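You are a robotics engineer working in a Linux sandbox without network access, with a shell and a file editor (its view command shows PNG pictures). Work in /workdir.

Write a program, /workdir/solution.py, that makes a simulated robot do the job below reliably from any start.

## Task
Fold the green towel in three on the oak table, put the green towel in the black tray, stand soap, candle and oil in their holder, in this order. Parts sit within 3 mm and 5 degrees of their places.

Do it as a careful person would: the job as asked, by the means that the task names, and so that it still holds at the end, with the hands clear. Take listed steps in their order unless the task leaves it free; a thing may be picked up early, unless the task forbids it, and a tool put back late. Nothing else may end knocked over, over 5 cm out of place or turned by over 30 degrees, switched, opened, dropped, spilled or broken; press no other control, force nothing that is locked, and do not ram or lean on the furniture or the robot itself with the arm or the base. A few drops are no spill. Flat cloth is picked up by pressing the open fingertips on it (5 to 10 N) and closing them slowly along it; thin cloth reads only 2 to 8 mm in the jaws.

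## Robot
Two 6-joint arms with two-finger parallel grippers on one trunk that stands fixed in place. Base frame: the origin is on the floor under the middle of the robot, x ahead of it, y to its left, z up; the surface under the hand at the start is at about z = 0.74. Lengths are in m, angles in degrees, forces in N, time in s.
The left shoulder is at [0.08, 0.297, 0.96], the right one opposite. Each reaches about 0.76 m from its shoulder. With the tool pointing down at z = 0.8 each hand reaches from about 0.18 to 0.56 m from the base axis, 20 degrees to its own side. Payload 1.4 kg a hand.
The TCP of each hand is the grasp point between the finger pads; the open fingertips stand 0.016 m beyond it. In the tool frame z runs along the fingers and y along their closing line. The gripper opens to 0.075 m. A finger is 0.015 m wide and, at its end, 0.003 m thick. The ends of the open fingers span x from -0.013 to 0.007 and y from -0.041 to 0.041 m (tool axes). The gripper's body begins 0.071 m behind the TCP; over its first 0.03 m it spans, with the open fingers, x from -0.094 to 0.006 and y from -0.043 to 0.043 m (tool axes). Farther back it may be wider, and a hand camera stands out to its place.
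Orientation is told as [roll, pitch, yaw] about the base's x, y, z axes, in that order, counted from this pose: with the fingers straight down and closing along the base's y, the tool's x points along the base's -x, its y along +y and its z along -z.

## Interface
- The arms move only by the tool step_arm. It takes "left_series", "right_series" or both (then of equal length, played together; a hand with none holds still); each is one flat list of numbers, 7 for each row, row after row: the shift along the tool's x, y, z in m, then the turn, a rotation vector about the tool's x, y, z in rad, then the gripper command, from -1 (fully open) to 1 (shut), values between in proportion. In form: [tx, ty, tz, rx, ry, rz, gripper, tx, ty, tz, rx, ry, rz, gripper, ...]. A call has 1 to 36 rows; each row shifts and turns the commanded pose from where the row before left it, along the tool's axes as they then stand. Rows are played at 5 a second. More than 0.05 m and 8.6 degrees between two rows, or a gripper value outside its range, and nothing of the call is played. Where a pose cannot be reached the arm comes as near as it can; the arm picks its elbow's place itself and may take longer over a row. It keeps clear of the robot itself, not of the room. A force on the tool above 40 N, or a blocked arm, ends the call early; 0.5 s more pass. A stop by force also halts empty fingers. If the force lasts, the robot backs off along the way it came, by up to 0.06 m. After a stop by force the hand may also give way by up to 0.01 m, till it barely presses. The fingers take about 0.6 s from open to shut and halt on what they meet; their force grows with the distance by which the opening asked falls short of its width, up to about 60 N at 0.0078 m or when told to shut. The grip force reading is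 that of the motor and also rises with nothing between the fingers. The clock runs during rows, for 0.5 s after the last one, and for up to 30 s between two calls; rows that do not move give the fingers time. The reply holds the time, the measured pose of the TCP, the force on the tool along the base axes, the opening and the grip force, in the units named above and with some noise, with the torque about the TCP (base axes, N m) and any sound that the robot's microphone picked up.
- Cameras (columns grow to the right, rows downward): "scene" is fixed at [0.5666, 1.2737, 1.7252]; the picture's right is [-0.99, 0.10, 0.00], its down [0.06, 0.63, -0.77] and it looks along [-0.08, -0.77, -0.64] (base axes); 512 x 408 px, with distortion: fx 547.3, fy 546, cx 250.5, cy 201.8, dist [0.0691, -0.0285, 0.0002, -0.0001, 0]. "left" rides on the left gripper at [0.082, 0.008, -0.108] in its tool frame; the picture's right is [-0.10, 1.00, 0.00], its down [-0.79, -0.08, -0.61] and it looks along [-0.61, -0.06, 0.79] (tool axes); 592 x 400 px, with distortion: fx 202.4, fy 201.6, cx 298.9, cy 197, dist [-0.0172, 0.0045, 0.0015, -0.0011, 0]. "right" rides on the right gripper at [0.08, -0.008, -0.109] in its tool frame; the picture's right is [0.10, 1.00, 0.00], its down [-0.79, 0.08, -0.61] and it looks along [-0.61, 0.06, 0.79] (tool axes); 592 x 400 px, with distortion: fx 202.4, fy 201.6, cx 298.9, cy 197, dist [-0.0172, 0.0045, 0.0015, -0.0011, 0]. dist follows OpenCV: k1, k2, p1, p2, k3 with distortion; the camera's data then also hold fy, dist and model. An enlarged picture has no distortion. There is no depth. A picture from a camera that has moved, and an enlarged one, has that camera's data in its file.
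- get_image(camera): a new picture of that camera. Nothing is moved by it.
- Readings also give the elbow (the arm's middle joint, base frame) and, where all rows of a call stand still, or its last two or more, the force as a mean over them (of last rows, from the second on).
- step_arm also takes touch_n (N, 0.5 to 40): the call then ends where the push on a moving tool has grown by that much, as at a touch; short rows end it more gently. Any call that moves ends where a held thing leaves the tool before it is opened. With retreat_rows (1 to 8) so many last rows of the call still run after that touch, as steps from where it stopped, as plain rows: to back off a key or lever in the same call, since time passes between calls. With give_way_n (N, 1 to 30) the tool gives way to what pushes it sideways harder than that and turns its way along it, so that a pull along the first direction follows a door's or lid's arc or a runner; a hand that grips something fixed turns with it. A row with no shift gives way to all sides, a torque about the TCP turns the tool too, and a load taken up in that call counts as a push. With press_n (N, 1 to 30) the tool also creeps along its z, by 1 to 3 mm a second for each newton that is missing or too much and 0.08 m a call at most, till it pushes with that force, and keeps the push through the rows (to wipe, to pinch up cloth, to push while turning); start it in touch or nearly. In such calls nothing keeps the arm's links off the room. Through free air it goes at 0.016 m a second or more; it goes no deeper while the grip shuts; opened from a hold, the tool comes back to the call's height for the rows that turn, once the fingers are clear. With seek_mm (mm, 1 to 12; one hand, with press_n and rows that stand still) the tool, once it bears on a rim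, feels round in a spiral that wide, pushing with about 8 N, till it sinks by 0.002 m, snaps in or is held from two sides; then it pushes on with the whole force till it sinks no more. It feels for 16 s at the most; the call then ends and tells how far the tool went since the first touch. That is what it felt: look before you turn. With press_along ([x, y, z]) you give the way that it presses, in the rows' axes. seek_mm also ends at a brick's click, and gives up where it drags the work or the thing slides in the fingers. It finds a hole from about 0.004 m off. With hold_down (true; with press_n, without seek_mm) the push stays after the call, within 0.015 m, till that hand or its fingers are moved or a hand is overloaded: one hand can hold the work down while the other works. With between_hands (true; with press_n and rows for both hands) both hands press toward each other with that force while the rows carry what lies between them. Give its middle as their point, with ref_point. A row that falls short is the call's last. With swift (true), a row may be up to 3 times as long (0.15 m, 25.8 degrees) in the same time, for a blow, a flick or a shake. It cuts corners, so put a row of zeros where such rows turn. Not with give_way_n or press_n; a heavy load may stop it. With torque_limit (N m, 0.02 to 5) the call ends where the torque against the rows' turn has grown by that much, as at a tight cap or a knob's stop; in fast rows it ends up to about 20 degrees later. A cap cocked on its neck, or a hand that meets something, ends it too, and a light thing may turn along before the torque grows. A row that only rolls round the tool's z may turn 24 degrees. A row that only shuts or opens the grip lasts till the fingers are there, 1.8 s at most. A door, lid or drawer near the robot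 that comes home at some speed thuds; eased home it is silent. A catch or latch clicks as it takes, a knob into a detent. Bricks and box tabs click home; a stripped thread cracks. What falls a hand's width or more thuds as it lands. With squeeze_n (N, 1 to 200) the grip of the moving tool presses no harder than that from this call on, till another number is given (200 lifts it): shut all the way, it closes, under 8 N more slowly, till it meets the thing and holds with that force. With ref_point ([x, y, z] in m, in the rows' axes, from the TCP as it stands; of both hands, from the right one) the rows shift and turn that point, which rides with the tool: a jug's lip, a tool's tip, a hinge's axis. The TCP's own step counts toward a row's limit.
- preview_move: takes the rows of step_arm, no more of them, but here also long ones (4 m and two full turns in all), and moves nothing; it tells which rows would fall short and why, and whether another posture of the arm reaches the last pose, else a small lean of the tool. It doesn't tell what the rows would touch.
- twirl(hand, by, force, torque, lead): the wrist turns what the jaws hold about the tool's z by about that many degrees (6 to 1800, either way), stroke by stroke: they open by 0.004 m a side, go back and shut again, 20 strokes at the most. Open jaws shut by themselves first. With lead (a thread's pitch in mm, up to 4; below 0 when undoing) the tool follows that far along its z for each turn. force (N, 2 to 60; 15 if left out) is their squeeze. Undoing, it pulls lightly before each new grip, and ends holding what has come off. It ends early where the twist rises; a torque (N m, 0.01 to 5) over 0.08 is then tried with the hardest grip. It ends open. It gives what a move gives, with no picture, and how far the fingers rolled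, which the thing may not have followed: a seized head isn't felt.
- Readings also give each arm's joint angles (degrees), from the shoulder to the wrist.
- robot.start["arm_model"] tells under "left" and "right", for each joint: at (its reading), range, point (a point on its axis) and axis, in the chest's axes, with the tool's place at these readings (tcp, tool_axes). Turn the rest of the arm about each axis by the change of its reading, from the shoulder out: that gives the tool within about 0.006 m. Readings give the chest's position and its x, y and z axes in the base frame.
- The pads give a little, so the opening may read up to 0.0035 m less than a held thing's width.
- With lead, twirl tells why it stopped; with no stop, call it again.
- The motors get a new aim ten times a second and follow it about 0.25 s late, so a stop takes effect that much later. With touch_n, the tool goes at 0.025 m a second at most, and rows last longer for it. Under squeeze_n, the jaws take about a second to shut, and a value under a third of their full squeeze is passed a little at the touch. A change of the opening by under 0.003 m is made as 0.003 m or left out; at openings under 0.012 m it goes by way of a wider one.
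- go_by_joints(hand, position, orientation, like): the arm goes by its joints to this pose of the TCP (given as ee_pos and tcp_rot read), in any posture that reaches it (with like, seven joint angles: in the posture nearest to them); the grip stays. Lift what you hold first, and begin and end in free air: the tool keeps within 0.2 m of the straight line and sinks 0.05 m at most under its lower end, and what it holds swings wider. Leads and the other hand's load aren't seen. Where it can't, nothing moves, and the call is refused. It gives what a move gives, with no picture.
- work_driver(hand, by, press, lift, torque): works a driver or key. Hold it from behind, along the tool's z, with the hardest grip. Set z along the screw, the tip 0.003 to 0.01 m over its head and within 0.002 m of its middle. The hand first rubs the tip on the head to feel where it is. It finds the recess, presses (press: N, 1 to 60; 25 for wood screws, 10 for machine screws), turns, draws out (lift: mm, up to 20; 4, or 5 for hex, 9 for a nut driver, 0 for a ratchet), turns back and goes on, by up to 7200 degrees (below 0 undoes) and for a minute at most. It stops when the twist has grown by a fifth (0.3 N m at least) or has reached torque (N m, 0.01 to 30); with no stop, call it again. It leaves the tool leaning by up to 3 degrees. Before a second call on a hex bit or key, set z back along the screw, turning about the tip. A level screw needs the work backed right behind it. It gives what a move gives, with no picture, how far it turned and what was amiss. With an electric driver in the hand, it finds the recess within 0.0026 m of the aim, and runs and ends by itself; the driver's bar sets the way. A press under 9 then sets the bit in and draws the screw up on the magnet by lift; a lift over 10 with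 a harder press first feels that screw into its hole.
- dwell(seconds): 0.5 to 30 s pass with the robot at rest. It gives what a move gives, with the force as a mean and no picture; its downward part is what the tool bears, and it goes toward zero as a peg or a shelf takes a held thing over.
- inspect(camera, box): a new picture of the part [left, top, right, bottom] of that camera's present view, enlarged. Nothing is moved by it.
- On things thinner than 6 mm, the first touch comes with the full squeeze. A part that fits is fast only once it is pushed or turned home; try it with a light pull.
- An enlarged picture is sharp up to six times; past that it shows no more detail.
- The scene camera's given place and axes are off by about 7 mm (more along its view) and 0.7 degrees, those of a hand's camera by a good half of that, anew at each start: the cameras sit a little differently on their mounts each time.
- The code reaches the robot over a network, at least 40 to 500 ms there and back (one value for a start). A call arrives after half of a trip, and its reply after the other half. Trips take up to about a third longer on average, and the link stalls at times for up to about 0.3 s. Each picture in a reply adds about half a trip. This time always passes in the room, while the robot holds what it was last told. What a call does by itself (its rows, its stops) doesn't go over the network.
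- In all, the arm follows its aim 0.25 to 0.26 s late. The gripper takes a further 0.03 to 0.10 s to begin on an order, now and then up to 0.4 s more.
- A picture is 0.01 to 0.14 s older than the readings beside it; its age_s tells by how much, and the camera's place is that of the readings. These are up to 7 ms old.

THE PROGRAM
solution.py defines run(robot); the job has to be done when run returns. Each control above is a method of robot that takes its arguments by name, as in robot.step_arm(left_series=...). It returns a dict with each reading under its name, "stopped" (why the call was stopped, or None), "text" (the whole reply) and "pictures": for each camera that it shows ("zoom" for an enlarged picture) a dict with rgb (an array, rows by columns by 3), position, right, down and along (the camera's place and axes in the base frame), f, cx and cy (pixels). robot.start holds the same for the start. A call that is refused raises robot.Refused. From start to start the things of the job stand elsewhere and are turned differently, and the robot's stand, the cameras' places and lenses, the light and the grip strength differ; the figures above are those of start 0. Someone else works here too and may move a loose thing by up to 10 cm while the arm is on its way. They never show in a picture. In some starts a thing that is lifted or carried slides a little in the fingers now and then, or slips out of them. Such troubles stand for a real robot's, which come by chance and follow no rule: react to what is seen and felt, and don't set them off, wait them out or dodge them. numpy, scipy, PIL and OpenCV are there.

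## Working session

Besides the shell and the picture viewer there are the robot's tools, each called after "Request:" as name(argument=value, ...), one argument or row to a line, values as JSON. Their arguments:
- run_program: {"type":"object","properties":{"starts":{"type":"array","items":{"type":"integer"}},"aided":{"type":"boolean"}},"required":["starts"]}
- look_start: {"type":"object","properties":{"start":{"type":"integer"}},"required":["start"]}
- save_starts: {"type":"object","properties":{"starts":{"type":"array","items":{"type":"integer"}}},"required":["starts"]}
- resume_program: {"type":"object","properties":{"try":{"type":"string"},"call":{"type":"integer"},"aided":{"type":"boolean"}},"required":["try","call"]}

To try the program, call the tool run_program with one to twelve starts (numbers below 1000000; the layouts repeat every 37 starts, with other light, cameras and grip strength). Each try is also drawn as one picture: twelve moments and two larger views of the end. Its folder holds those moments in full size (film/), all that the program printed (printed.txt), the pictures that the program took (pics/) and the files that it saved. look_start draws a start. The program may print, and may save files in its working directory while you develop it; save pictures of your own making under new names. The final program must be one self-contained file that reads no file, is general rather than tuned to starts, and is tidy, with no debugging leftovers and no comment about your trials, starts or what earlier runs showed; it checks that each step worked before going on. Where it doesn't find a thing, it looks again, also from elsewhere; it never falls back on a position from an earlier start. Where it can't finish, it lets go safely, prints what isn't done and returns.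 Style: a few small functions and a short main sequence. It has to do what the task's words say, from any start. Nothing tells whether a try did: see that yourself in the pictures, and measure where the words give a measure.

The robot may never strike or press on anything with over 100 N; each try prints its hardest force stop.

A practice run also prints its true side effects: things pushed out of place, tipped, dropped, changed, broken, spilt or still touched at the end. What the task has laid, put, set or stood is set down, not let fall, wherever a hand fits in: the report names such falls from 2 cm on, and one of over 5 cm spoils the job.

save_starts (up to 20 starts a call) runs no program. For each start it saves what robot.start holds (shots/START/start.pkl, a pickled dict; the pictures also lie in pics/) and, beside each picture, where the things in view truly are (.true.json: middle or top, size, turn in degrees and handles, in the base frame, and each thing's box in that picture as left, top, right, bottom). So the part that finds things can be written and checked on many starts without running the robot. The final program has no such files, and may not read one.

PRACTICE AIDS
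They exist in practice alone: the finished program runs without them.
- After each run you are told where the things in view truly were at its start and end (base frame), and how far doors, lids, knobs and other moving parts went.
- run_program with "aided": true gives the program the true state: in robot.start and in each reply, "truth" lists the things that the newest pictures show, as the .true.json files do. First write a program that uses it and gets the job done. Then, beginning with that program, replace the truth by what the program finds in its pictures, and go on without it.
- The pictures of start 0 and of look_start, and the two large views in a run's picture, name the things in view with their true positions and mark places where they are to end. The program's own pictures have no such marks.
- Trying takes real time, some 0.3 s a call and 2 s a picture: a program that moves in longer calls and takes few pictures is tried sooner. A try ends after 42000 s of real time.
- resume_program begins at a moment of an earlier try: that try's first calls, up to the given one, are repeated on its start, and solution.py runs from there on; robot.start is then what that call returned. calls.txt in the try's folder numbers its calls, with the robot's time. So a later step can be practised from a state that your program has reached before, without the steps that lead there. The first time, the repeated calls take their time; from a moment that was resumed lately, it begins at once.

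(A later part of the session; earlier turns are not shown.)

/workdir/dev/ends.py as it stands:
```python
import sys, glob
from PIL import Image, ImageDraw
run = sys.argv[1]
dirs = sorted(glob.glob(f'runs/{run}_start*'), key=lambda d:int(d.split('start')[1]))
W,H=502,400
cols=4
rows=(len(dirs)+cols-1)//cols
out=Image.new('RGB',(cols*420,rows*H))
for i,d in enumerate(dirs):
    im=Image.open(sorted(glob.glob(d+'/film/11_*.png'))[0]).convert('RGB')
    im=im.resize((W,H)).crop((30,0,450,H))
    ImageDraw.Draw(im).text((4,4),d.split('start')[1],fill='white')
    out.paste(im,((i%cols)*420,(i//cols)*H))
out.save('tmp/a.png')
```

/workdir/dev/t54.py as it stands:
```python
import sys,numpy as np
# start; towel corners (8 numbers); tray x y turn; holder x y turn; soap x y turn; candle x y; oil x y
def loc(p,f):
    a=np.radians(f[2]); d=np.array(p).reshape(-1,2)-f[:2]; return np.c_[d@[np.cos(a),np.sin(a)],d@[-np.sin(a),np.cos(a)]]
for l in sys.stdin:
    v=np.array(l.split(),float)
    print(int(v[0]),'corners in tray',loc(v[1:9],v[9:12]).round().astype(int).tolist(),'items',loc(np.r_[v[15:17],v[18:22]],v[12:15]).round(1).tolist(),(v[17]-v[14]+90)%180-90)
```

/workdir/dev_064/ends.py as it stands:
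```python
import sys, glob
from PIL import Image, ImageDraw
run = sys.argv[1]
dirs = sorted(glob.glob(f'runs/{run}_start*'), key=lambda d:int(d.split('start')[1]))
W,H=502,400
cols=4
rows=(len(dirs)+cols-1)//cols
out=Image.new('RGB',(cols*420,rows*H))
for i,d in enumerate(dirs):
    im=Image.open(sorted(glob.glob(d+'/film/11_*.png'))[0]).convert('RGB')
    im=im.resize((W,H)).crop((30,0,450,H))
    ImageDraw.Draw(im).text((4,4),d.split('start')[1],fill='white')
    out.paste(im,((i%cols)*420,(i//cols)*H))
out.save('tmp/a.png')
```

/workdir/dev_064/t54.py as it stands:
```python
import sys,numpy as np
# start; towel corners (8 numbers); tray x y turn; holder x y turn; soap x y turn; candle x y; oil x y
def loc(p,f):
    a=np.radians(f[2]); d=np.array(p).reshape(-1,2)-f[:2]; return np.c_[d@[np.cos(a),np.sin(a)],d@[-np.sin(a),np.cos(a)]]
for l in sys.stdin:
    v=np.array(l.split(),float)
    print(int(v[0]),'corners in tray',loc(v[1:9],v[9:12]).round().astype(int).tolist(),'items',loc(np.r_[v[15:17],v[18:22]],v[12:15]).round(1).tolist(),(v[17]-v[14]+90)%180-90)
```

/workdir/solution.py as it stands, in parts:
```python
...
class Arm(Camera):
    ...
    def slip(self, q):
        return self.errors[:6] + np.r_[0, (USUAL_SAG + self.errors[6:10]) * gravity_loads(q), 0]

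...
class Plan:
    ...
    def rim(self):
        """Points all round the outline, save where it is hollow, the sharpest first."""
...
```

```bash
cd /workdir; python dev/t54.py <<'EOF'
2024 348 -279 616 -401 586 -507 301 -423 454 -390 -109 531 456 40 508 483 -140 523 423 570 461
2025 552 -629 264 -554 329 -412 596 -524 430 -540 -103 566 143 158 552 111 -23 600 152 543 175
2026 366 -343 651 -410 643 -533 348 -493 500 -436 -100 470 228 43 446 254 -137 463 193 508 235
2027 219 -200 489 -79 559 -185 299 -327 375 -187 -68 330 415 -9 336 450 -10 299 399 359 389
2028 267 -353 561 -365 550 -467 253 -481 413 -449 -85 613 168 -73 648 178 -73 585 189 603 131
2029 332 -251 614 -270 635 -401 345 -364 471 -303 -93 513 393 87 478 395 -93 533 364 536 425
2030 405 -321 683 -412 644 -544 367 -436 523 -398 -109 709 378 -60 740 395 120 677 393 708 339
2031 649 -405 361 -482 352 -321 644 -303 491 -410 -82 643 246 -37 665 275 143 609 247 657 211
2032 690 -609 421 -709 404 -560 695 -520 549 -621 -78 512 23 0 513 59 0 484 2 545 2
2033 613 -490 320 -446 370 -299 644 -378 477 -409 -97 597 225 120 566 207 120 629 210 598 263
2034 683 -279 386 -257 372 -380 660 -358 506 -349 -85 546 203 82 510 208 83 562 173 571 233
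2035 392 -218 667 -296 654 -412 364 -370 511 -305 -101 608 336 -162 620 303 18 629 365 571 346
EOF
python dev/ends.py 072
```

```text
2024 corners in tray [[-70, -136], [-42, 157], [68, 163], [81, -134]] items [[-0.3, 35.5], [-27.3, -20.1], [33.1, -21.2]] 0.0
2025 corners in tray [[59, 139], [51, -159], [-102, -127], [-53, 158]] items [[1.0, 34.9], [-28.2, -21.1], [33.3, -21.1]] -1.0
2026 corners in tray [[-68, -148], [-52, 144], [71, 158], [83, -140]] items [[0.2, 35.4], [-29.0, -20.8], [32.6, -20.8]] 0.0
2027 corners in tray [[-46, -150], [-57, 146], [67, 171], [101, -123]] items [[0.5, 35.5], [-28.1, -20.7], [32.7, -21.1]] -1.0
2028 corners in tray [[-108, -137], [-71, 155], [30, 135], [18, -162]] items [[0.7, 36.4], [-28.3, -20.6], [32.5, -20.4]] 0.0
2029 corners in tray [[-45, -142], [-40, 141], [89, 169], [68, -123]] items [[0.2, 35.1], [-27.9, -21.5], [33.2, -21.3]] 0.0
2030 corners in tray [[-34, -137], [-39, 156], [99, 162], [87, -135]] items [[0.8, 35.3], [-29.0, -20.2], [33.3, -20.4]] 0.0
2031 corners in tray [[17, 157], [53, -139], [-107, -125], [-85, 166]] items [[0.1, 36.4], [-27.8, -19.7], [32.2, -19.5]] 0.0
2032 corners in tray [[18, 140], [59, -143], [-90, -129], [-68, 164]] items [[1.0, 36.0], [-28.0, -21.0], [33.0, -21.0]] 0.0
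2033 corners in tray [[64, 145], [56, -151], [-96, -120], [-51, 162]] items [[-0.1, 35.8], [-29.0, -20.2], [32.4, -19.9]] 0.0
2034 corners in tray [[-54, 182], [-102, -112], [19, -136], [22, 153]] items [[-0.1, 36.3], [-27.5, -20.0], [33.2, -20.6]] 1.0
2035 corners in tray [[-63, -133], [-39, 151], [78, 161], [92, -132]] items [[-1.2, 35.1], [-28.9, -21.1], [32.1, -20.9]] 0.0
```

View /workdir/tmp/a.png

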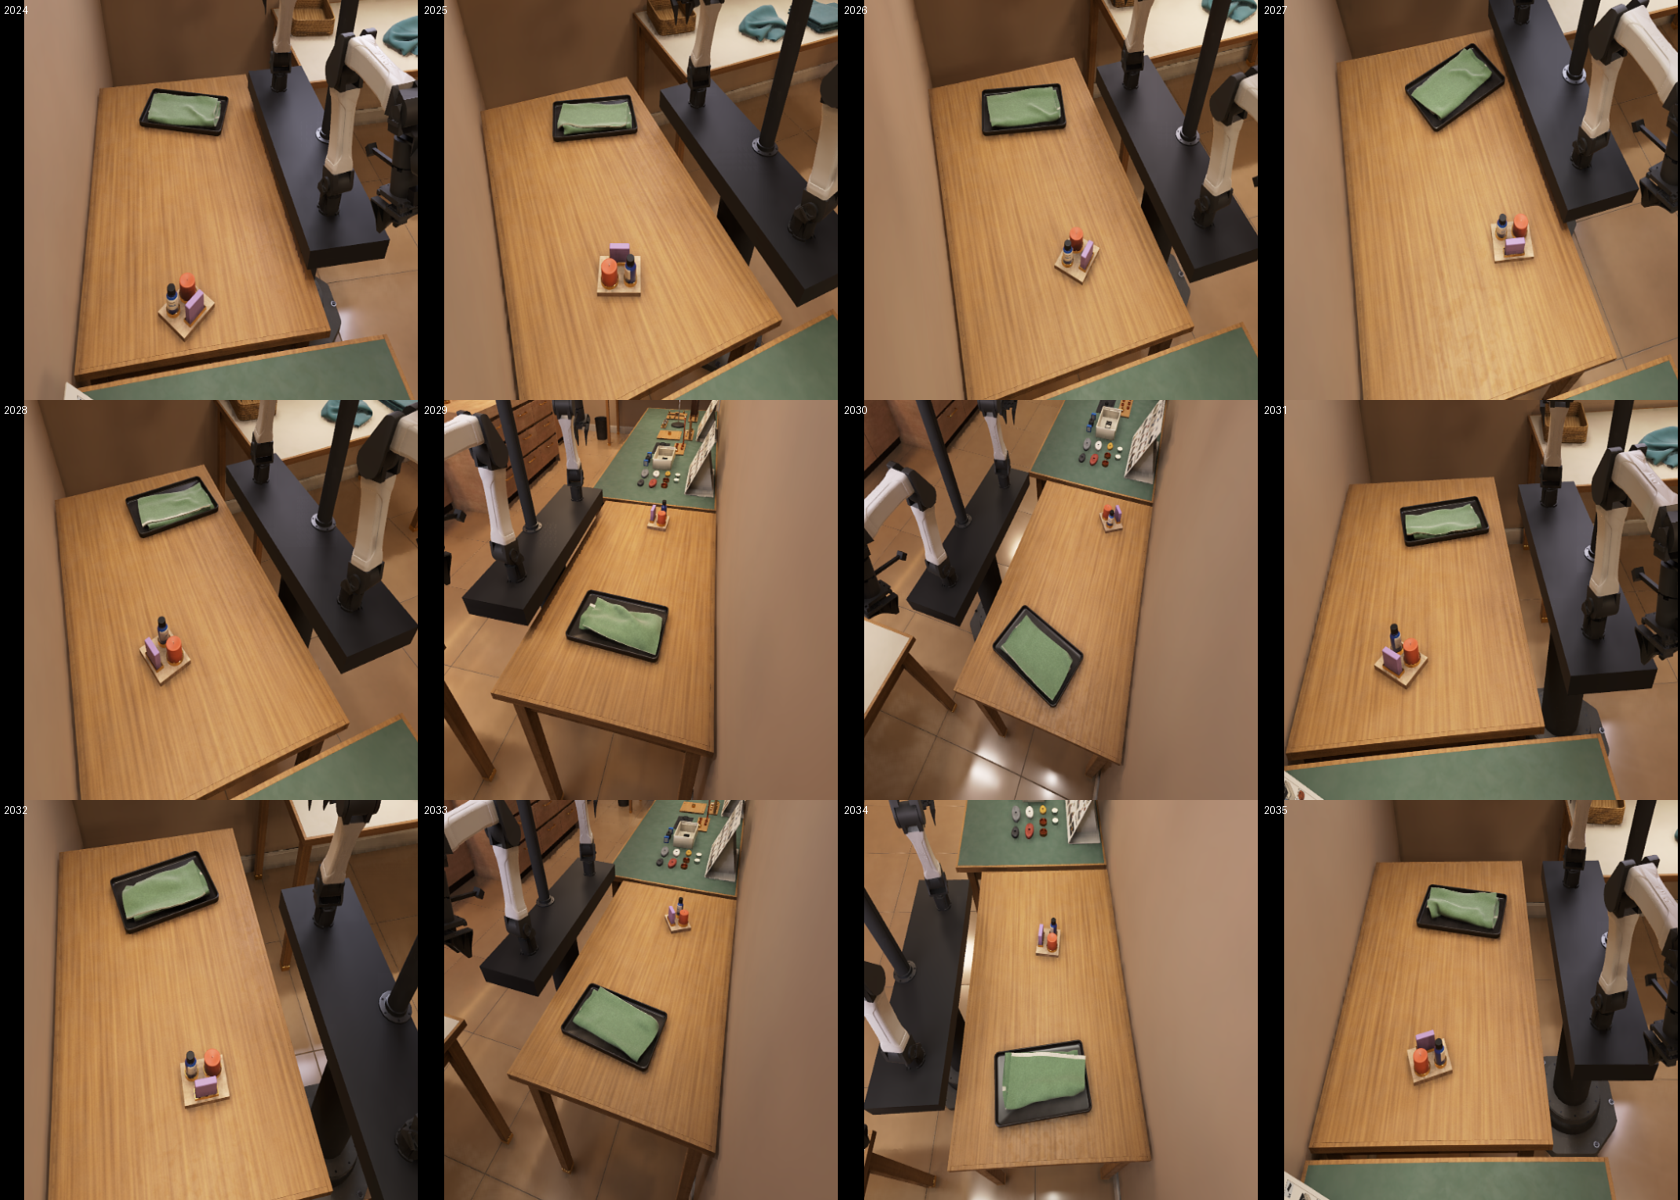

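```bash
cd /workdir; cat dev/pics.py; for s in 2034 2027 2028; do echo $s; ls runs/072_start$s/pics/*.png | wc -l; done; ls runs/072_start2034/film | tr '\n' ' '; head -5 runs/072_start2027/calls.txt; for s in 2034 2028; do ls runs/072_start$s/pics/*.png | xargs -n1 basename | sed 's/.png//; s/_\(.\).*/\1/' | tail -n +42 | tr '\n' ' '; echo; done; ls runs/072_start2027/pics/*.png | xargs -n1 basename | sed 's/.png//; s/_\(.\).*/\1/' | sed -n 42,110p | tr '\n' ' '
```

```text
import sys,glob,os
from PIL import Image, ImageDraw
# usage: pics.py w cols run:start:from-to[:camera] ...
w,cols=int(sys.argv[1]),int(sys.argv[2]);fs=[]
for a in sys.argv[3:]:
    r,s,n,*c=a.split(':');lo,hi=(list(map(int,n.split('-')))*2)[:2] if '-' not in n else map(int,n.split('-'))
    fs+=[f for f in sorted(glob.glob('/workdir/runs/%s_start%s/pics/*.png'%(r.zfill(3),s)),key=lambda f:int(os.path.basename(f).split('_')[0])) if lo<=int(os.path.basename(f).split('_')[0])<=hi and (not c or c[0] in f)]
h=int(w*0.75);W=Image.new('RGB',(w*min(cols,len(fs)),h*-(-len(fs)//cols)))
for k,f in enumerate(fs):
    im=Image.open(f).convert('RGB');s=min(w/im.width,h/im.height);im=im.resize((int(im.width*s),int(im.height*s)),Image.LANCZOS);ImageDraw.Draw(im).text((3,3),f.split('/')[3][4:].replace('start','s')+' '+os.path.basename(f)[:-4],fill=(255,255,0));W.paste(im,(w*(k%cols),h*(k//cols)))
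W.save('/workdir/tmp/a.png');print(W.size)
2034
153
2027
324
2028
171
00_0s.png 01_42s.png 02_84s.png 03_123s.png 04_184s.png 05_240s.png 06_333s.png 07_430s.png 08_491s.png 09_571s.png 10_615s.png 11_687s.png 1 4.8 s step_arm
2 4.9 s get_image
3 5.3 s get_image
4 5.7 s inspect
5 8.2 s inspect
075s 077r 079s 080z 083s 085r 086s 087z 096s 098r 099s 100z 102r 110l 111s 112z 114l 134r 135s 136z 137l 139r 140s 141z 148r 151l 153l 154s 155z 157l 163r 170r 186r 187s 188z 195r 197l 199l 201s 202z 204l 209r 224r 225s 226z 228r 246l 247r 248s 249z 266l 267r 268s 269z 276l 277r 278s 279z 284l 285r 286s 287z 289s 290z 292r 298s 299z 304r 305s 306z 308s 309z 310z 311z 312z 313z 314z 316l 317z 321l 324l 325l 326z 332l 333z 335s 336z 337z 338z 339z 340z 342l 343z 347l 350l 351l 352z 358l 359z 362s 363z 364z 365z 366z 368l 369z 373l 376l 377l 378z 384l 385z 
079s 081r 082s 083z 090s 092r 093s 094z 096r 104l 105s 106z 108l 127r 128s 129z 131r 148l 150r 151s 152z 160l 161r 162s 163z 168l 169r 170s 171z 173s 174z 176r 184s 185z 191r 192s 193z 197s 199r 200s 201z 203l 204r 205s 206z 208s 210r 211s 212z 224s 226r 227s 228z 234s 236r 237s 238z 244s 246r 247s 248z 250r 257l 258s 259z 261l 279r 280s 281z 283r 300l 301r 302s 303z 320l 321r 322s 323z 330l 331r 332s 333z 338l 339r 340s 341z 343s 344z 346r 352s 353z 358r 359s 360z 362s 363z 364z 365z 366z 368l 369z 373l 376l 377l 378z 386l 387z 390s 391z 392z 393z 395l 396z 400l 403l 404l 405z 410l 411z 413s 414z 415z 417l 418z 422l 425l 426l 427z 440l 441z 
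076s 079r 080s 081z 090s 092r 093s 094z 096r 104l 105s 106z 108l 126r 127s 128z 130r 148l 149r 150s 151z 160l 161r 162s 163z 168l 169r 170s 171z 173s 174z 177s 179r 180s 181z 183l 184r 185s 186z 188s 190r 191s 192z 200s 202r 203s 204z 206r 213l 214s 215z 217l 238r 239s 240z 247r 249l 251l 252s 253z 255l 260r 275r 276s 277z 278l 280r 281s 282z 
```

```bash
cd /workdir; python dev/pics.py 420 3 72:2034:287 72:2034:304 72:2034:306 72:2028:171 72:2028:191 72:2028:193 72:2027:171 72:2027:179 72:2027:181
```

```text
(1260, 945)
```

View /workdir/tmp/a.png

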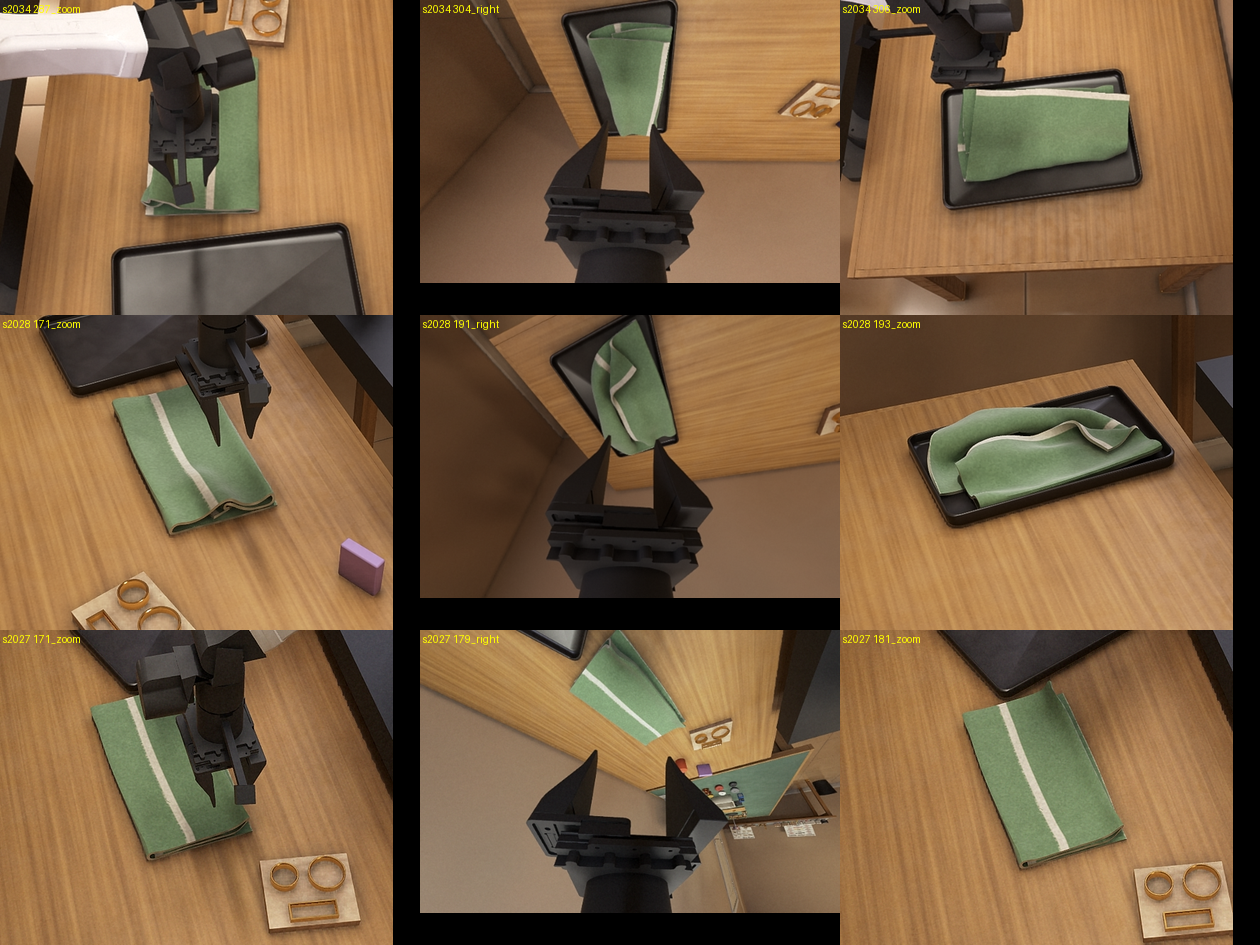

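```bash
cd /workdir
for s in 2024 2027 2029; do echo $s; cat runs/072_start$s/printed.txt; done; cmp solution.py solution_072.py
```

```text
2024
Trouble: the fingers close on something else or on nothing
2027
Trouble: the folded towel is out of reach
Trouble: a corner of the towel is out of reach
Trouble: the towel's free end does not lie open
Trouble: a move was stopped: stopped in row 5 (left hand): the held thing left the tool; the commanded pose is now the measured one
2029
Trouble: a move was stopped: stopped in row 6 (left hand): the held thing left the tool; the commanded pose is now the measured one
```

Request:
run_program(
  starts=[2036,2037,2038,2039,2040,2041,2042,2043,2044,2045,2046,2047],
)

```text
start 2036: the program ran to its end; ended at 446 s after 264 calls; force stops 0; side effects: none; picture: runs/073_start2036/film.png
truly, at the start (base frame, m): green towel middle [0.487, -0.124, 0.762], its own corners [[0.392, -0.044, 0.748], [0.483, -0.071, 0.743], [0.611, -0.223, 0.743], [0.501, -0.063, 0.742]], 27% lying open; oak table top [0.535, -0.08, 0.74], turned 90.0 degrees; guest tray top [0.424, -0.363, 0.745], turned -96.0 degrees; stone holder middle [0.586, 0.298, 0.755], turned -123.0 degrees; guest soap middle [0.436, 0.41, 0.77], turned -66.0 degrees; votive candle middle [0.318, 0.108, 0.767], turned 79.0 degrees; bath oil middle [0.351, 0.379, 0.782], turned 115.0 degrees; black pebble middle [0.359, 0.781, 0.748], turned -93.0 degrees; black tray middle [0.424, -0.363, 0.751], turned -96.0 degrees; red pebble middle [0.445, 0.789, 0.749], turned -95.0 degrees
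truly, at the end (base frame, m): green towel middle [0.422, -0.367, 0.754], its own corners [[0.284, -0.286, 0.756], [0.578, -0.324, 0.755], [0.576, -0.456, 0.759], [0.28, -0.439, 0.767]], 37% lying open; oak table top [0.535, -0.08, 0.74], turned 90.0 degrees; guest tray top [0.424, -0.363, 0.745], turned -96.0 degrees; stone holder middle [0.586, 0.298, 0.755], turned -123.0 degrees; guest soap middle [0.616, 0.279, 0.786], turned 56.0 degrees; votive candle middle [0.585, 0.333, 0.783], turned 100.0 degrees; bath oil middle [0.551, 0.281, 0.798], turned 119.0 degrees

start 2037: the program ran to its end; ended at 587 s after 263 calls; force stops 0; side effects: none; picture: runs/073_start2037/film.png
truly, at the start (base frame, m): green towel middle [0.449, -0.256, 0.768], its own corners [[0.366, -0.158, 0.749], [0.45, -0.19, 0.743], [0.549, -0.366, 0.745], [0.5, -0.192, 0.743]], 20% lying open; oak table top [0.485, -0.23, 0.74], turned 90.0 degrees; guest tray top [0.483, -0.527, 0.745], turned -81.0 degrees; stone holder middle [0.495, 0.221, 0.755], turned 19.0 degrees; guest soap middle [0.361, 0.308, 0.77], turned 167.0 degrees; votive candle middle [0.221, 0.019, 0.767], turned 157.0 degrees; bath oil middle [0.31, 0.051, 0.782], turned 117.0 degrees
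truly, at the end (base frame, m): green towel middle [0.489, -0.514, 0.758], its own corners [[0.644, -0.552, 0.754], [0.349, -0.593, 0.758], [0.356, -0.439, 0.767], [0.637, -0.46, 0.752]], 34% lying open; oak table top [0.485, -0.23, 0.74], turned 90.0 degrees; guest tray top [0.483, -0.527, 0.745], turned -81.0 degrees; stone holder middle [0.495, 0.221, 0.755], turned 19.0 degrees; guest soap middle [0.484, 0.255, 0.786], turned -160.0 degrees; votive candle middle [0.476, 0.192, 0.783], turned 156.0 degrees; bath oil middle [0.534, 0.213, 0.798], turned 133.0 degrees; black pebble middle [0.31, 0.631, 0.748], turned -93.0 degrees

start 2038: the program ran to its end; ended at 490 s after 269 calls; force stops 0; side effects: none; picture: runs/073_start2038/film.png
truly, at the start (base frame, m): green towel middle [0.495, 0.007, 0.765], its own corners [[0.396, 0.096, 0.749], [0.494, 0.069, 0.743], [0.59, -0.104, 0.757], [0.513, 0.061, 0.745]], 22% lying open; oak table top [0.585, -0.03, 0.74], turned 90.0 degrees; guest tray top [0.56, -0.461, 0.745], turned -98.0 degrees; stone holder middle [0.607, 0.215, 0.755], turned 162.0 degrees; guest soap middle [0.36, 0.472, 0.77], turned -100.0 degrees; votive candle middle [0.469, 0.422, 0.767], turned 140.0 degrees; bath oil middle [0.326, 0.18, 0.782], turned 167.0 degrees
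truly, at the end (base frame, m): green towel middle [0.562, -0.472, 0.755], its own corners [[0.436, -0.379, 0.756], [0.723, -0.445, 0.755], [0.705, -0.579, 0.768], [0.414, -0.534, 0.771]], 36% lying open; oak table top [0.585, -0.03, 0.74], turned 90.0 degrees; guest tray top [0.56, -0.461, 0.745], turned -98.0 degrees; stone holder middle [0.608, 0.215, 0.755], turned 162.0 degrees; guest soap middle [0.597, 0.182, 0.786], turned 162.0 degrees; votive candle middle [0.641, 0.226, 0.783], turned 76.0 degrees; bath oil middle [0.583, 0.245, 0.798], turned 169.0 degrees

start 2039: the program ran to its end; ended at 533 s after 322 calls; force stops 0; side effects: none; picture: runs/073_start2039/film.png
truly, at the start (base frame, m): green towel middle [0.45, -0.233, 0.769], its own corners [[0.353, -0.155, 0.745], [0.444, -0.173, 0.743], [0.565, -0.335, 0.743], [0.446, -0.179, 0.75]], 18% lying open; oak table top [0.485, -0.23, 0.74], turned 90.0 degrees; guest tray top [0.391, -0.51, 0.745], turned -76.0 degrees; stone holder middle [0.61, 0.078, 0.755], turned 145.0 degrees; guest soap middle [0.4, 0.297, 0.77], turned -114.0 degrees; votive candle middle [0.356, 0.04, 0.767], turned -137.0 degrees; bath oil middle [0.227, 0.203, 0.782], turned -74.0 degrees; black tray middle [0.391, -0.51, 0.751], turned -76.0 degrees
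truly, at the end (base frame, m): green towel middle [0.387, -0.507, 0.755], its own corners [[0.542, -0.542, 0.754], [0.254, -0.599, 0.756], [0.242, -0.447, 0.77], [0.538, -0.416, 0.771]], 35% lying open; oak table top [0.485, -0.23, 0.74], turned 90.0 degrees; guest tray top [0.391, -0.51, 0.745], turned -76.0 degrees; stone holder middle [0.61, 0.078, 0.755], turned 145.0 degrees; guest soap middle [0.59, 0.048, 0.786], turned 145.0 degrees; votive candle middle [0.645, 0.079, 0.783], turned -101.0 degrees; bath oil middle [0.595, 0.113, 0.798], turned -82.0 degrees; black pebble middle [0.31, 0.631, 0.748], turned -93.0 degrees
Trouble: the candle is not where it was

start 2040: the program ran to its end; ended at 738 s after 390 calls; force stops 0; side effects: none; picture: runs/073_start2040/film.png
truly, at the start (base frame, m): green towel middle [0.397, -0.396, 0.767], its own corners [[0.335, -0.284, 0.748], [0.423, -0.357, 0.743], [0.445, -0.537, 0.747], [0.429, -0.342, 0.748]], 21% lying open; oak table top [0.485, -0.33, 0.74], turned 90.0 degrees; guest tray top [0.355, -0.763, 0.745], turned -83.0 degrees; stone holder middle [0.618, -0.02, 0.755], turned 7.0 degrees; guest soap middle [0.258, 0.164, 0.77], turned -63.0 degrees; votive candle middle [0.42, 0.029, 0.767], turned 154.0 degrees; bath oil middle [0.253, 0.029, 0.782], turned 84.0 degrees; black pebble middle [0.309, 0.531, 0.748], turned -93.0 degrees; red pebble middle [0.395, 0.538, 0.749], turned -95.0 degrees; candle cup middle [0.48, 0.53, 0.746], turned 90.0 degrees; candle cup middle [0.48, 0.61, 0.746], turned 90.0 degrees; grey pebble middle [0.31, 0.674, 0.749], turned -86.0 degrees; white pebble middle [0.394, 0.685, 0.748], turned -84.0 degrees; tea light middle [0.555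, 0.61, 0.748], turned 90.0 degrees; yellow pebble middle [0.48, 0.706, 0.748], turned -88.0 degrees
truly, at the end (base frame, m): green towel middle [0.352, -0.751, 0.755], its own corners [[0.503, -0.771, 0.756], [0.214, -0.831, 0.755], [0.203, -0.687, 0.767], [0.495, -0.652, 0.752]], 36% lying open; oak table top [0.485, -0.33, 0.74], turned 90.0 degrees; guest tray top [0.355, -0.763, 0.745], turned -83.0 degrees; stone holder middle [0.619, -0.02, 0.755], turned 7.0 degrees; guest soap middle [0.615, 0.016, 0.786], turned -173.0 degrees; votive candle middle [0.594, -0.043, 0.783], turned 143.0 degrees; bath oil middle [0.655, -0.036, 0.798], turned 95.0 degrees; black pebble middle [0.309, 0.531, 0.748], turned -93.0 degrees
Trouble: the candle is not where it was
Trouble: the soap has slid in the fingers
Trouble: a move was stopped: stopped in row 6 (right hand): the held thing left the tool; the commanded pose is now the measured one

start 2041: the program ran to its end; ended at 588 s after 269 calls; force stops 0; side effects: none; picture: runs/073_start2041/film.png
truly, at the start (base frame, m): green towel middle [0.605, -0.077, 0.766], its own corners [[0.525, 0.022, 0.75], [0.62, -0.018, 0.743], [0.687, -0.197, 0.746], [0.606, 0.013, 0.743]], 19% lying open; oak table top [0.635, -0.08, 0.74], turned 90.0 degrees; guest tray top [0.557, -0.501, 0.745], turned -88.0 degrees; stone holder middle [0.418, 0.226, 0.755], turned 162.0 degrees; guest soap middle [0.451, 0.429, 0.77], turned 35.0 degrees; votive candle middle [0.47, 0.349, 0.767], turned 36.0 degrees; bath oil middle [0.495, 0.116, 0.782], turned -87.0 degrees; black pebble middle [0.459, 0.781, 0.748], turned -93.0 degrees
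truly, at the end (base frame, m): green towel middle [0.57, -0.488, 0.757], its own corners [[0.721, -0.512, 0.756], [0.433, -0.564, 0.756], [0.444, -0.405, 0.778], [0.736, -0.432, 0.765]], 34% lying open; oak table top [0.635, -0.08, 0.74], turned 90.0 degrees; guest tray top [0.557, -0.501, 0.745], turned -88.0 degrees; stone holder middle [0.418, 0.226, 0.755], turned 162.0 degrees; guest soap middle [0.407, 0.191, 0.786], turned -17.0 degrees; votive candle middle [0.452, 0.237, 0.783], turned 61.0 degrees; bath oil middle [0.394, 0.255, 0.798], turned -117.0 degrees

start 2042: the program ran to its end; ended at 438 s after 268 calls; force stops 0; side effects: none; picture: runs/073_start2042/film.png
truly, at the start (base frame, m): green towel middle [0.499, -0.104, 0.767], its own corners [[0.389, -0.048, 0.748], [0.488, -0.049, 0.743], [0.633, -0.169, 0.743], [0.49, -0.038, 0.743]], 20% lying open; oak table top [0.535, -0.08, 0.74], turned 90.0 degrees; guest tray top [0.41, -0.38, 0.745], turned -78.0 degrees; stone holder middle [0.416, 0.319, 0.755], turned 80.0 degrees; guest soap middle [0.458, 0.11, 0.77], turned 178.0 degrees; votive candle middle [0.263, 0.16, 0.767], turned 29.0 degrees; bath oil middle [0.318, 0.295, 0.782], turned 87.0 degrees; black tray middle [0.41, -0.38, 0.751], turned -78.0 degrees
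truly, at the end (base frame, m): green towel middle [0.418, -0.375, 0.754], its own corners [[0.575, -0.41, 0.754], [0.282, -0.468, 0.756], [0.278, -0.318, 0.768], [0.564, -0.298, 0.756]], 36% lying open; oak table top [0.535, -0.08, 0.74], turned 90.0 degrees; guest tray top [0.41, -0.38, 0.745], turned -78.0 degrees; stone holder middle [0.416, 0.319, 0.755], turned 80.0 degrees; guest soap middle [0.381, 0.324, 0.786], turned -100.0 degrees; votive candle middle [0.432, 0.287, 0.783], turned 74.0 degrees; bath oil middle [0.442, 0.347, 0.798], turned 135.0 degrees

start 2043: the program ran to its end; ended at 621 s after 346 calls; force stops 0; side effects: none; picture: runs/073_start2043/film.png
truly, at the start (base frame, m): green towel middle [0.514, -0.101, 0.768], its own corners [[0.476, 0.019, 0.748], [0.55, -0.053, 0.743], [0.563, -0.238, 0.743], [0.589, -0.06, 0.743]], 19% lying open; oak table top [0.534, -0.152, 0.74], turned 45.0 degrees; guest tray top [0.209, -0.346, 0.745], turned -117.0 degrees; stone holder middle [0.771, 0.251, 0.755], turned 135.0 degrees; guest soap middle [0.642, 0.251, 0.77], turned 148.0 degrees; votive candle middle [0.506, 0.114, 0.767], turned -49.0 degrees; bath oil middle [0.453, 0.194, 0.782], turned 94.0 degrees; black tray middle [0.209, -0.346, 0.751], turned -117.0 degrees
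truly, at the end (base frame, m): green towel middle [0.206, -0.351, 0.754], its own corners [[0.113, -0.224, 0.762], [0.366, -0.371, 0.753], [0.322, -0.485, 0.755], [0.053, -0.364, 0.776]], 36% lying open; oak table top [0.534, -0.152, 0.74], turned 45.0 degrees; guest tray top [0.211, -0.344, 0.745], turned -118.0 degrees; stone holder middle [0.763, 0.256, 0.755], turned 135.0 degrees; guest soap middle [0.739, 0.231, 0.786], turned 135.0 degrees; votive candle middle [0.798, 0.251, 0.783], turned 44.0 degrees; bath oil middle [0.754, 0.294, 0.798], turned 131.0 degrees; black tray middle [0.211, -0.344, 0.751], turned -118.0 degrees
Trouble: a hand did not get where it was sent
Trouble: a hand did not get where it was sent

start 2044: the program ran to its end; ended at 627 s after 297 calls; force stops 0; side effects: none; picture: runs/073_start2044/film.png
truly, at the start (base frame, m): green towel middle [0.592, -0.071, 0.766], its own corners [[0.498, 0.009, 0.746], [0.585, -0.012, 0.743], [0.704, -0.171, 0.744], [0.615, -0.007, 0.743]], 20% lying open; oak table top [0.635, -0.08, 0.74], turned 90.0 degrees; guest tray top [0.53, -0.383, 0.745], turned -73.0 degrees; stone holder middle [0.738, 0.379, 0.755], turned -12.0 degrees; guest soap middle [0.537, 0.248, 0.77], turned 114.0 degrees; votive candle middle [0.373, 0.225, 0.767], turned -131.0 degrees; bath oil middle [0.512, 0.148, 0.782], turned -179.0 degrees; black pebble middle [0.459, 0.781, 0.748], turned -93.0 degrees
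truly, at the end (base frame, m): green towel middle [0.534, -0.365, 0.756], its own corners [[0.694, -0.37, 0.754], [0.414, -0.473, 0.756], [0.387, -0.318, 0.769], [0.665, -0.269, 0.752]], 34% lying open; oak table top [0.635, -0.08, 0.74], turned 90.0 degrees; guest tray top [0.53, -0.383, 0.745], turned -73.0 degrees; stone holder middle [0.712, 0.369, 0.755], turned 3.0 degrees; guest soap middle [0.711, 0.404, 0.786], turned -177.0 degrees; votive candle middle [0.686, 0.347, 0.783], turned -39.0 degrees; bath oil middle [0.746, 0.35, 0.798], turned -115.0 degrees

start 2045: the program ran to its end; ended at 554 s after 343 calls; force stops 0; side effects: none; picture: runs/073_start2045/film.png
truly, at the start (base frame, m): green towel middle [0.401, -0.114, 0.768], its own corners [[0.36, 0.002, 0.743], [0.426, -0.079, 0.743], [0.443, -0.259, 0.744], [0.422, -0.063, 0.743]], 20% lying open; oak table top [0.535, -0.08, 0.74], turned 90.0 degrees; guest tray top [0.49, -0.521, 0.745], turned -82.0 degrees; stone holder middle [0.521, 0.131, 0.755], turned 88.0 degrees; guest soap middle [0.563, 0.295, 0.77], turned -6.0 degrees; votive candle middle [0.375, 0.419, 0.767], turned -61.0 degrees; bath oil middle [0.279, 0.32, 0.782], turned -113.0 degrees
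truly, at the end (base frame, m): green towel middle [0.486, -0.504, 0.755], its own corners [[0.637, -0.547, 0.754], [0.344, -0.582, 0.756], [0.348, -0.434, 0.762], [0.635, -0.415, 0.752]], 36% lying open; oak table top [0.535, -0.08, 0.74], turned 90.0 degrees; guest tray top [0.49, -0.521, 0.745], turned -82.0 degrees; stone holder middle [0.522, 0.131, 0.755], turned 88.0 degrees; guest soap middle [0.487, 0.132, 0.786], turned -92.0 degrees; votive candle middle [0.542, 0.103, 0.783], turned -66.0 degrees; bath oil middle [0.543, 0.163, 0.798], turned -28.0 degrees
Trouble: the cameras' views do not agree

start 2046: the program ran to its end; ended at 497 s after 306 calls; force stops 0; side effects: none; picture: runs/073_start2046/film.png
truly, at the start (base frame, m): green towel middle [0.381, -0.141, 0.77], its own corners [[0.313, -0.024, 0.748], [0.411, -0.091, 0.743], [0.444, -0.27, 0.743], [0.434, -0.096, 0.753]], 19% lying open; oak table top [0.485, -0.13, 0.74], turned 90.0 degrees; guest tray top [0.46, -0.472, 0.745], turned -81.0 degrees; stone holder middle [0.561, 0.3, 0.755], turned -90.0 degrees; guest soap middle [0.314, 0.153, 0.77], turned 59.0 degrees; votive candle middle [0.432, 0.199, 0.767], turned -56.0 degrees; bath oil middle [0.393, 0.057, 0.782], turned -24.0 degrees; black tray middle [0.46, -0.472, 0.751], turned -81.0 degrees
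truly, at the end (base frame, m): green towel middle [0.457, -0.466, 0.754], its own corners [[0.322, -0.559, 0.756], [0.612, -0.504, 0.752], [0.605, -0.368, 0.749], [0.314, -0.4, 0.767]], 36% lying open; oak table top [0.485, -0.13, 0.74], turned 90.0 degrees; guest tray top [0.46, -0.472, 0.745], turned -81.0 degrees; stone holder middle [0.561, 0.3, 0.755], turned -90.0 degrees; guest soap middle [0.596, 0.3, 0.786], turned 90.0 degrees; votive candle middle [0.54, 0.327, 0.783], turned -83.0 degrees; bath oil middle [0.54, 0.267, 0.798], turned 101.0 degrees; black pebble middle [0.31, 0.731, 0.748], turned -93.0 degrees

start 2047: the program ran to its end; ended at 865 s after 469 calls; force stops 0; side effects: none; picture: runs/073_start2047/film.png
truly, at the start (base frame, m): green towel middle [0.524, -0.047, 0.769], its own corners [[0.459, 0.063, 0.743], [0.543, -0.007, 0.743], [0.587, -0.179, 0.743], [0.603, -0.001, 0.744]], 19% lying open; guest tray top [0.466, -0.406, 0.745], turned -83.0 degrees; stone holder middle [0.476, 0.332, 0.755], turned -138.0 degrees; guest soap middle [0.291, 0.345, 0.77], turned 80.0 degrees; votive candle middle [0.333, 0.243, 0.767], turned -171.0 degrees; bath oil middle [0.349, 0.348, 0.782], turned 150.0 degrees; black pebble middle [0.359, 0.781, 0.748], turned -93.0 degrees; red pebble middle [0.445, 0.789, 0.749], turned -95.0 degrees; candle cup middle [0.53, 0.78, 0.746], turned 90.0 degrees; grey pebble middle [0.36, 0.924, 0.749], turned -86.0 degrees; candle cup middle [0.53, 0.86, 0.746], turned 90.0 degrees
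truly, at the end (base frame, m): green towel middle [0.47, -0.387, 0.758], its own corners [[0.345, -0.304, 0.771], [0.622, -0.303, 0.749], [0.625, -0.405, 0.753], [0.33, -0.453, 0.755]], 35% lying open; oak table top [0.535, -0.08, 0.74], turned 90.0 degrees; stone holder middle [0.476, 0.332, 0.755], turned -138.0 degrees; guest soap middle [0.501, 0.306, 0.786], turned 41.0 degrees; votive candle middle [0.484, 0.367, 0.783], turned -69.0 degrees; bath oil middle [0.439, 0.325, 0.798], turned -180.0 degrees
Trouble: the cameras' views do not agree
Trouble: the candle has slid in the fingers
```

```bash
cd /workdir; cmp solution.py solution_072.py && echo same; python dev/t54.py <<'EOF'
2036 284 -286 578 -324 576 -456 280 -439 424 -363 -96 586 298 -123 616 279 56 585 333 551 281
2037 644 -552 349 -593 356 -439 637 -460 483 -527 -81 495 221 19 484 255 -160 476 192 534 213
2038 436 -379 723 -445 705 -579 414 -534 560 -461 -98 608 215 162 597 182 162 641 226 583 245
2039 542 -542 254 -599 242 -447 538 -416 391 -510 -76 610 78 145 590 48 145 645 79 595 113
2040 503 -771 214 -831 203 -687 495 -652 355 -763 -83 619 -20 7 615 16 -173 594 -43 655 -36
2041 721 -512 433 -564 444 -405 736 -432 557 -501 -88 418 226 162 407 191 -17 452 237 394 255
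2042 575 -410 282 -468 278 -318 564 -298 410 -380 -78 416 319 80 381 324 -100 432 287 442 347
2043 113 -224 366 -371 322 -485 53 -364 211 -344 -118 763 256 135 739 231 135 798 251 754 294
2044 694 -370 414 -473 387 -318 665 -269 530 -383 -73 712 369 3 711 404 -177 686 347 746 350
2045 637 -547 344 -582 348 -434 635 -415 490 -521 -82 522 131 88 487 132 -92 542 103 543 163
2046 322 -559 612 -504 605 -368 314 -400 460 -472 -81 561 300 -90 596 300 90 540 327 540 267
2047 345 -304 622 -303 625 -405 330 -453 466 -406 -83 476 332 -138 501 306 41 484 367 439 325
EOF
python dev/ends.py 073; for s in 2039 2040 2043 2045 2047; do echo "== $s"; cat runs/073_start$s/printed.txt; done
```

```text
same
2036 corners in tray [[-62, -147], [-55, 149], [77, 161], [91, -135]] items [[-0.4, 35.5], [-28.8, -19.9], [33.3, -20.1]] -1.0
2037 corners in tray [[50, 155], [44, -143], [-107, -112], [-42, 163]] items [[0.7, 35.7], [-27.4, -21.2], [34.3, -20.3]] 1.0
2038 corners in tray [[-64, -134], [-39, 159], [97, 160], [93, -134]] items [[0.3, 34.8], [-28.0, -20.7], [33.0, -20.8]] 0.0
2039 corners in tray [[68, 139], [53, -154], [-97, -129], [-56, 165]] items [[-0.8, 36.0], [-28.1, -20.9], [32.4, -20.1]] 0.0
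2040 corners in tray [[26, 146], [50, -148], [-94, -142], [-93, 152]] items [[0.4, 36.2], [-27.6, -19.8], [33.8, -20.3]] 0.0
2041 corners in tray [[17, 164], [59, -126], [-100, -110], [-63, 181]] items [[-0.4, 36.7], [-28.9, -21.0], [31.8, -20.2]] 1.0
2042 corners in tray [[64, 155], [59, -143], [-88, -116], [-48, 168]] items [[-1.2, 35.3], [-28.7, -21.3], [32.1, -20.7]] 0.0
2043 corners in tray [[-60, -143], [-49, 150], [72, 164], [92, -130]] items [[-0.7, 34.6], [-28.3, -21.2], [33.2, -20.5]] 0.0
2044 corners in tray [[36, 161], [52, -137], [-104, -118], [-70, 162]] items [[0.8, 35.0], [-27.1, -20.6], [33.0, -20.8]] 0.0
2045 corners in tray [[46, 142], [40, -153], [-106, -129], [-85, 158]] items [[-0.2, 35.0], [-27.3, -21.0], [32.7, -19.9]] 0.0
2046 corners in tray [[64, -150], [55, 145], [-80, 159], [-94, -133]] items [[0.0, 35.0], [-27.0, -21.0], [33.0, -21.0]] 0.0
2047 corners in tray [[-116, -108], [-83, 167], [18, 158], [30, -141]] items [[-1.2, 36.1], [-29.4, -20.7], [32.2, -19.6]] -1.0
== 2039
Trouble: the candle is not where it was
== 2040
Trouble: the candle is not where it was
Trouble: the soap has slid in the fingers
Trouble: a move was stopped: stopped in row 6 (right hand): the held thing left the tool; the commanded pose is now the measured one
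== 2043
Trouble: a hand did not get where it was sent
Trouble: a hand did not get where it was sent
== 2045
Trouble: the cameras' views do not agree
== 2047
Trouble: the cameras' views do not agree
Trouble: the candle has slid in the fingers
```

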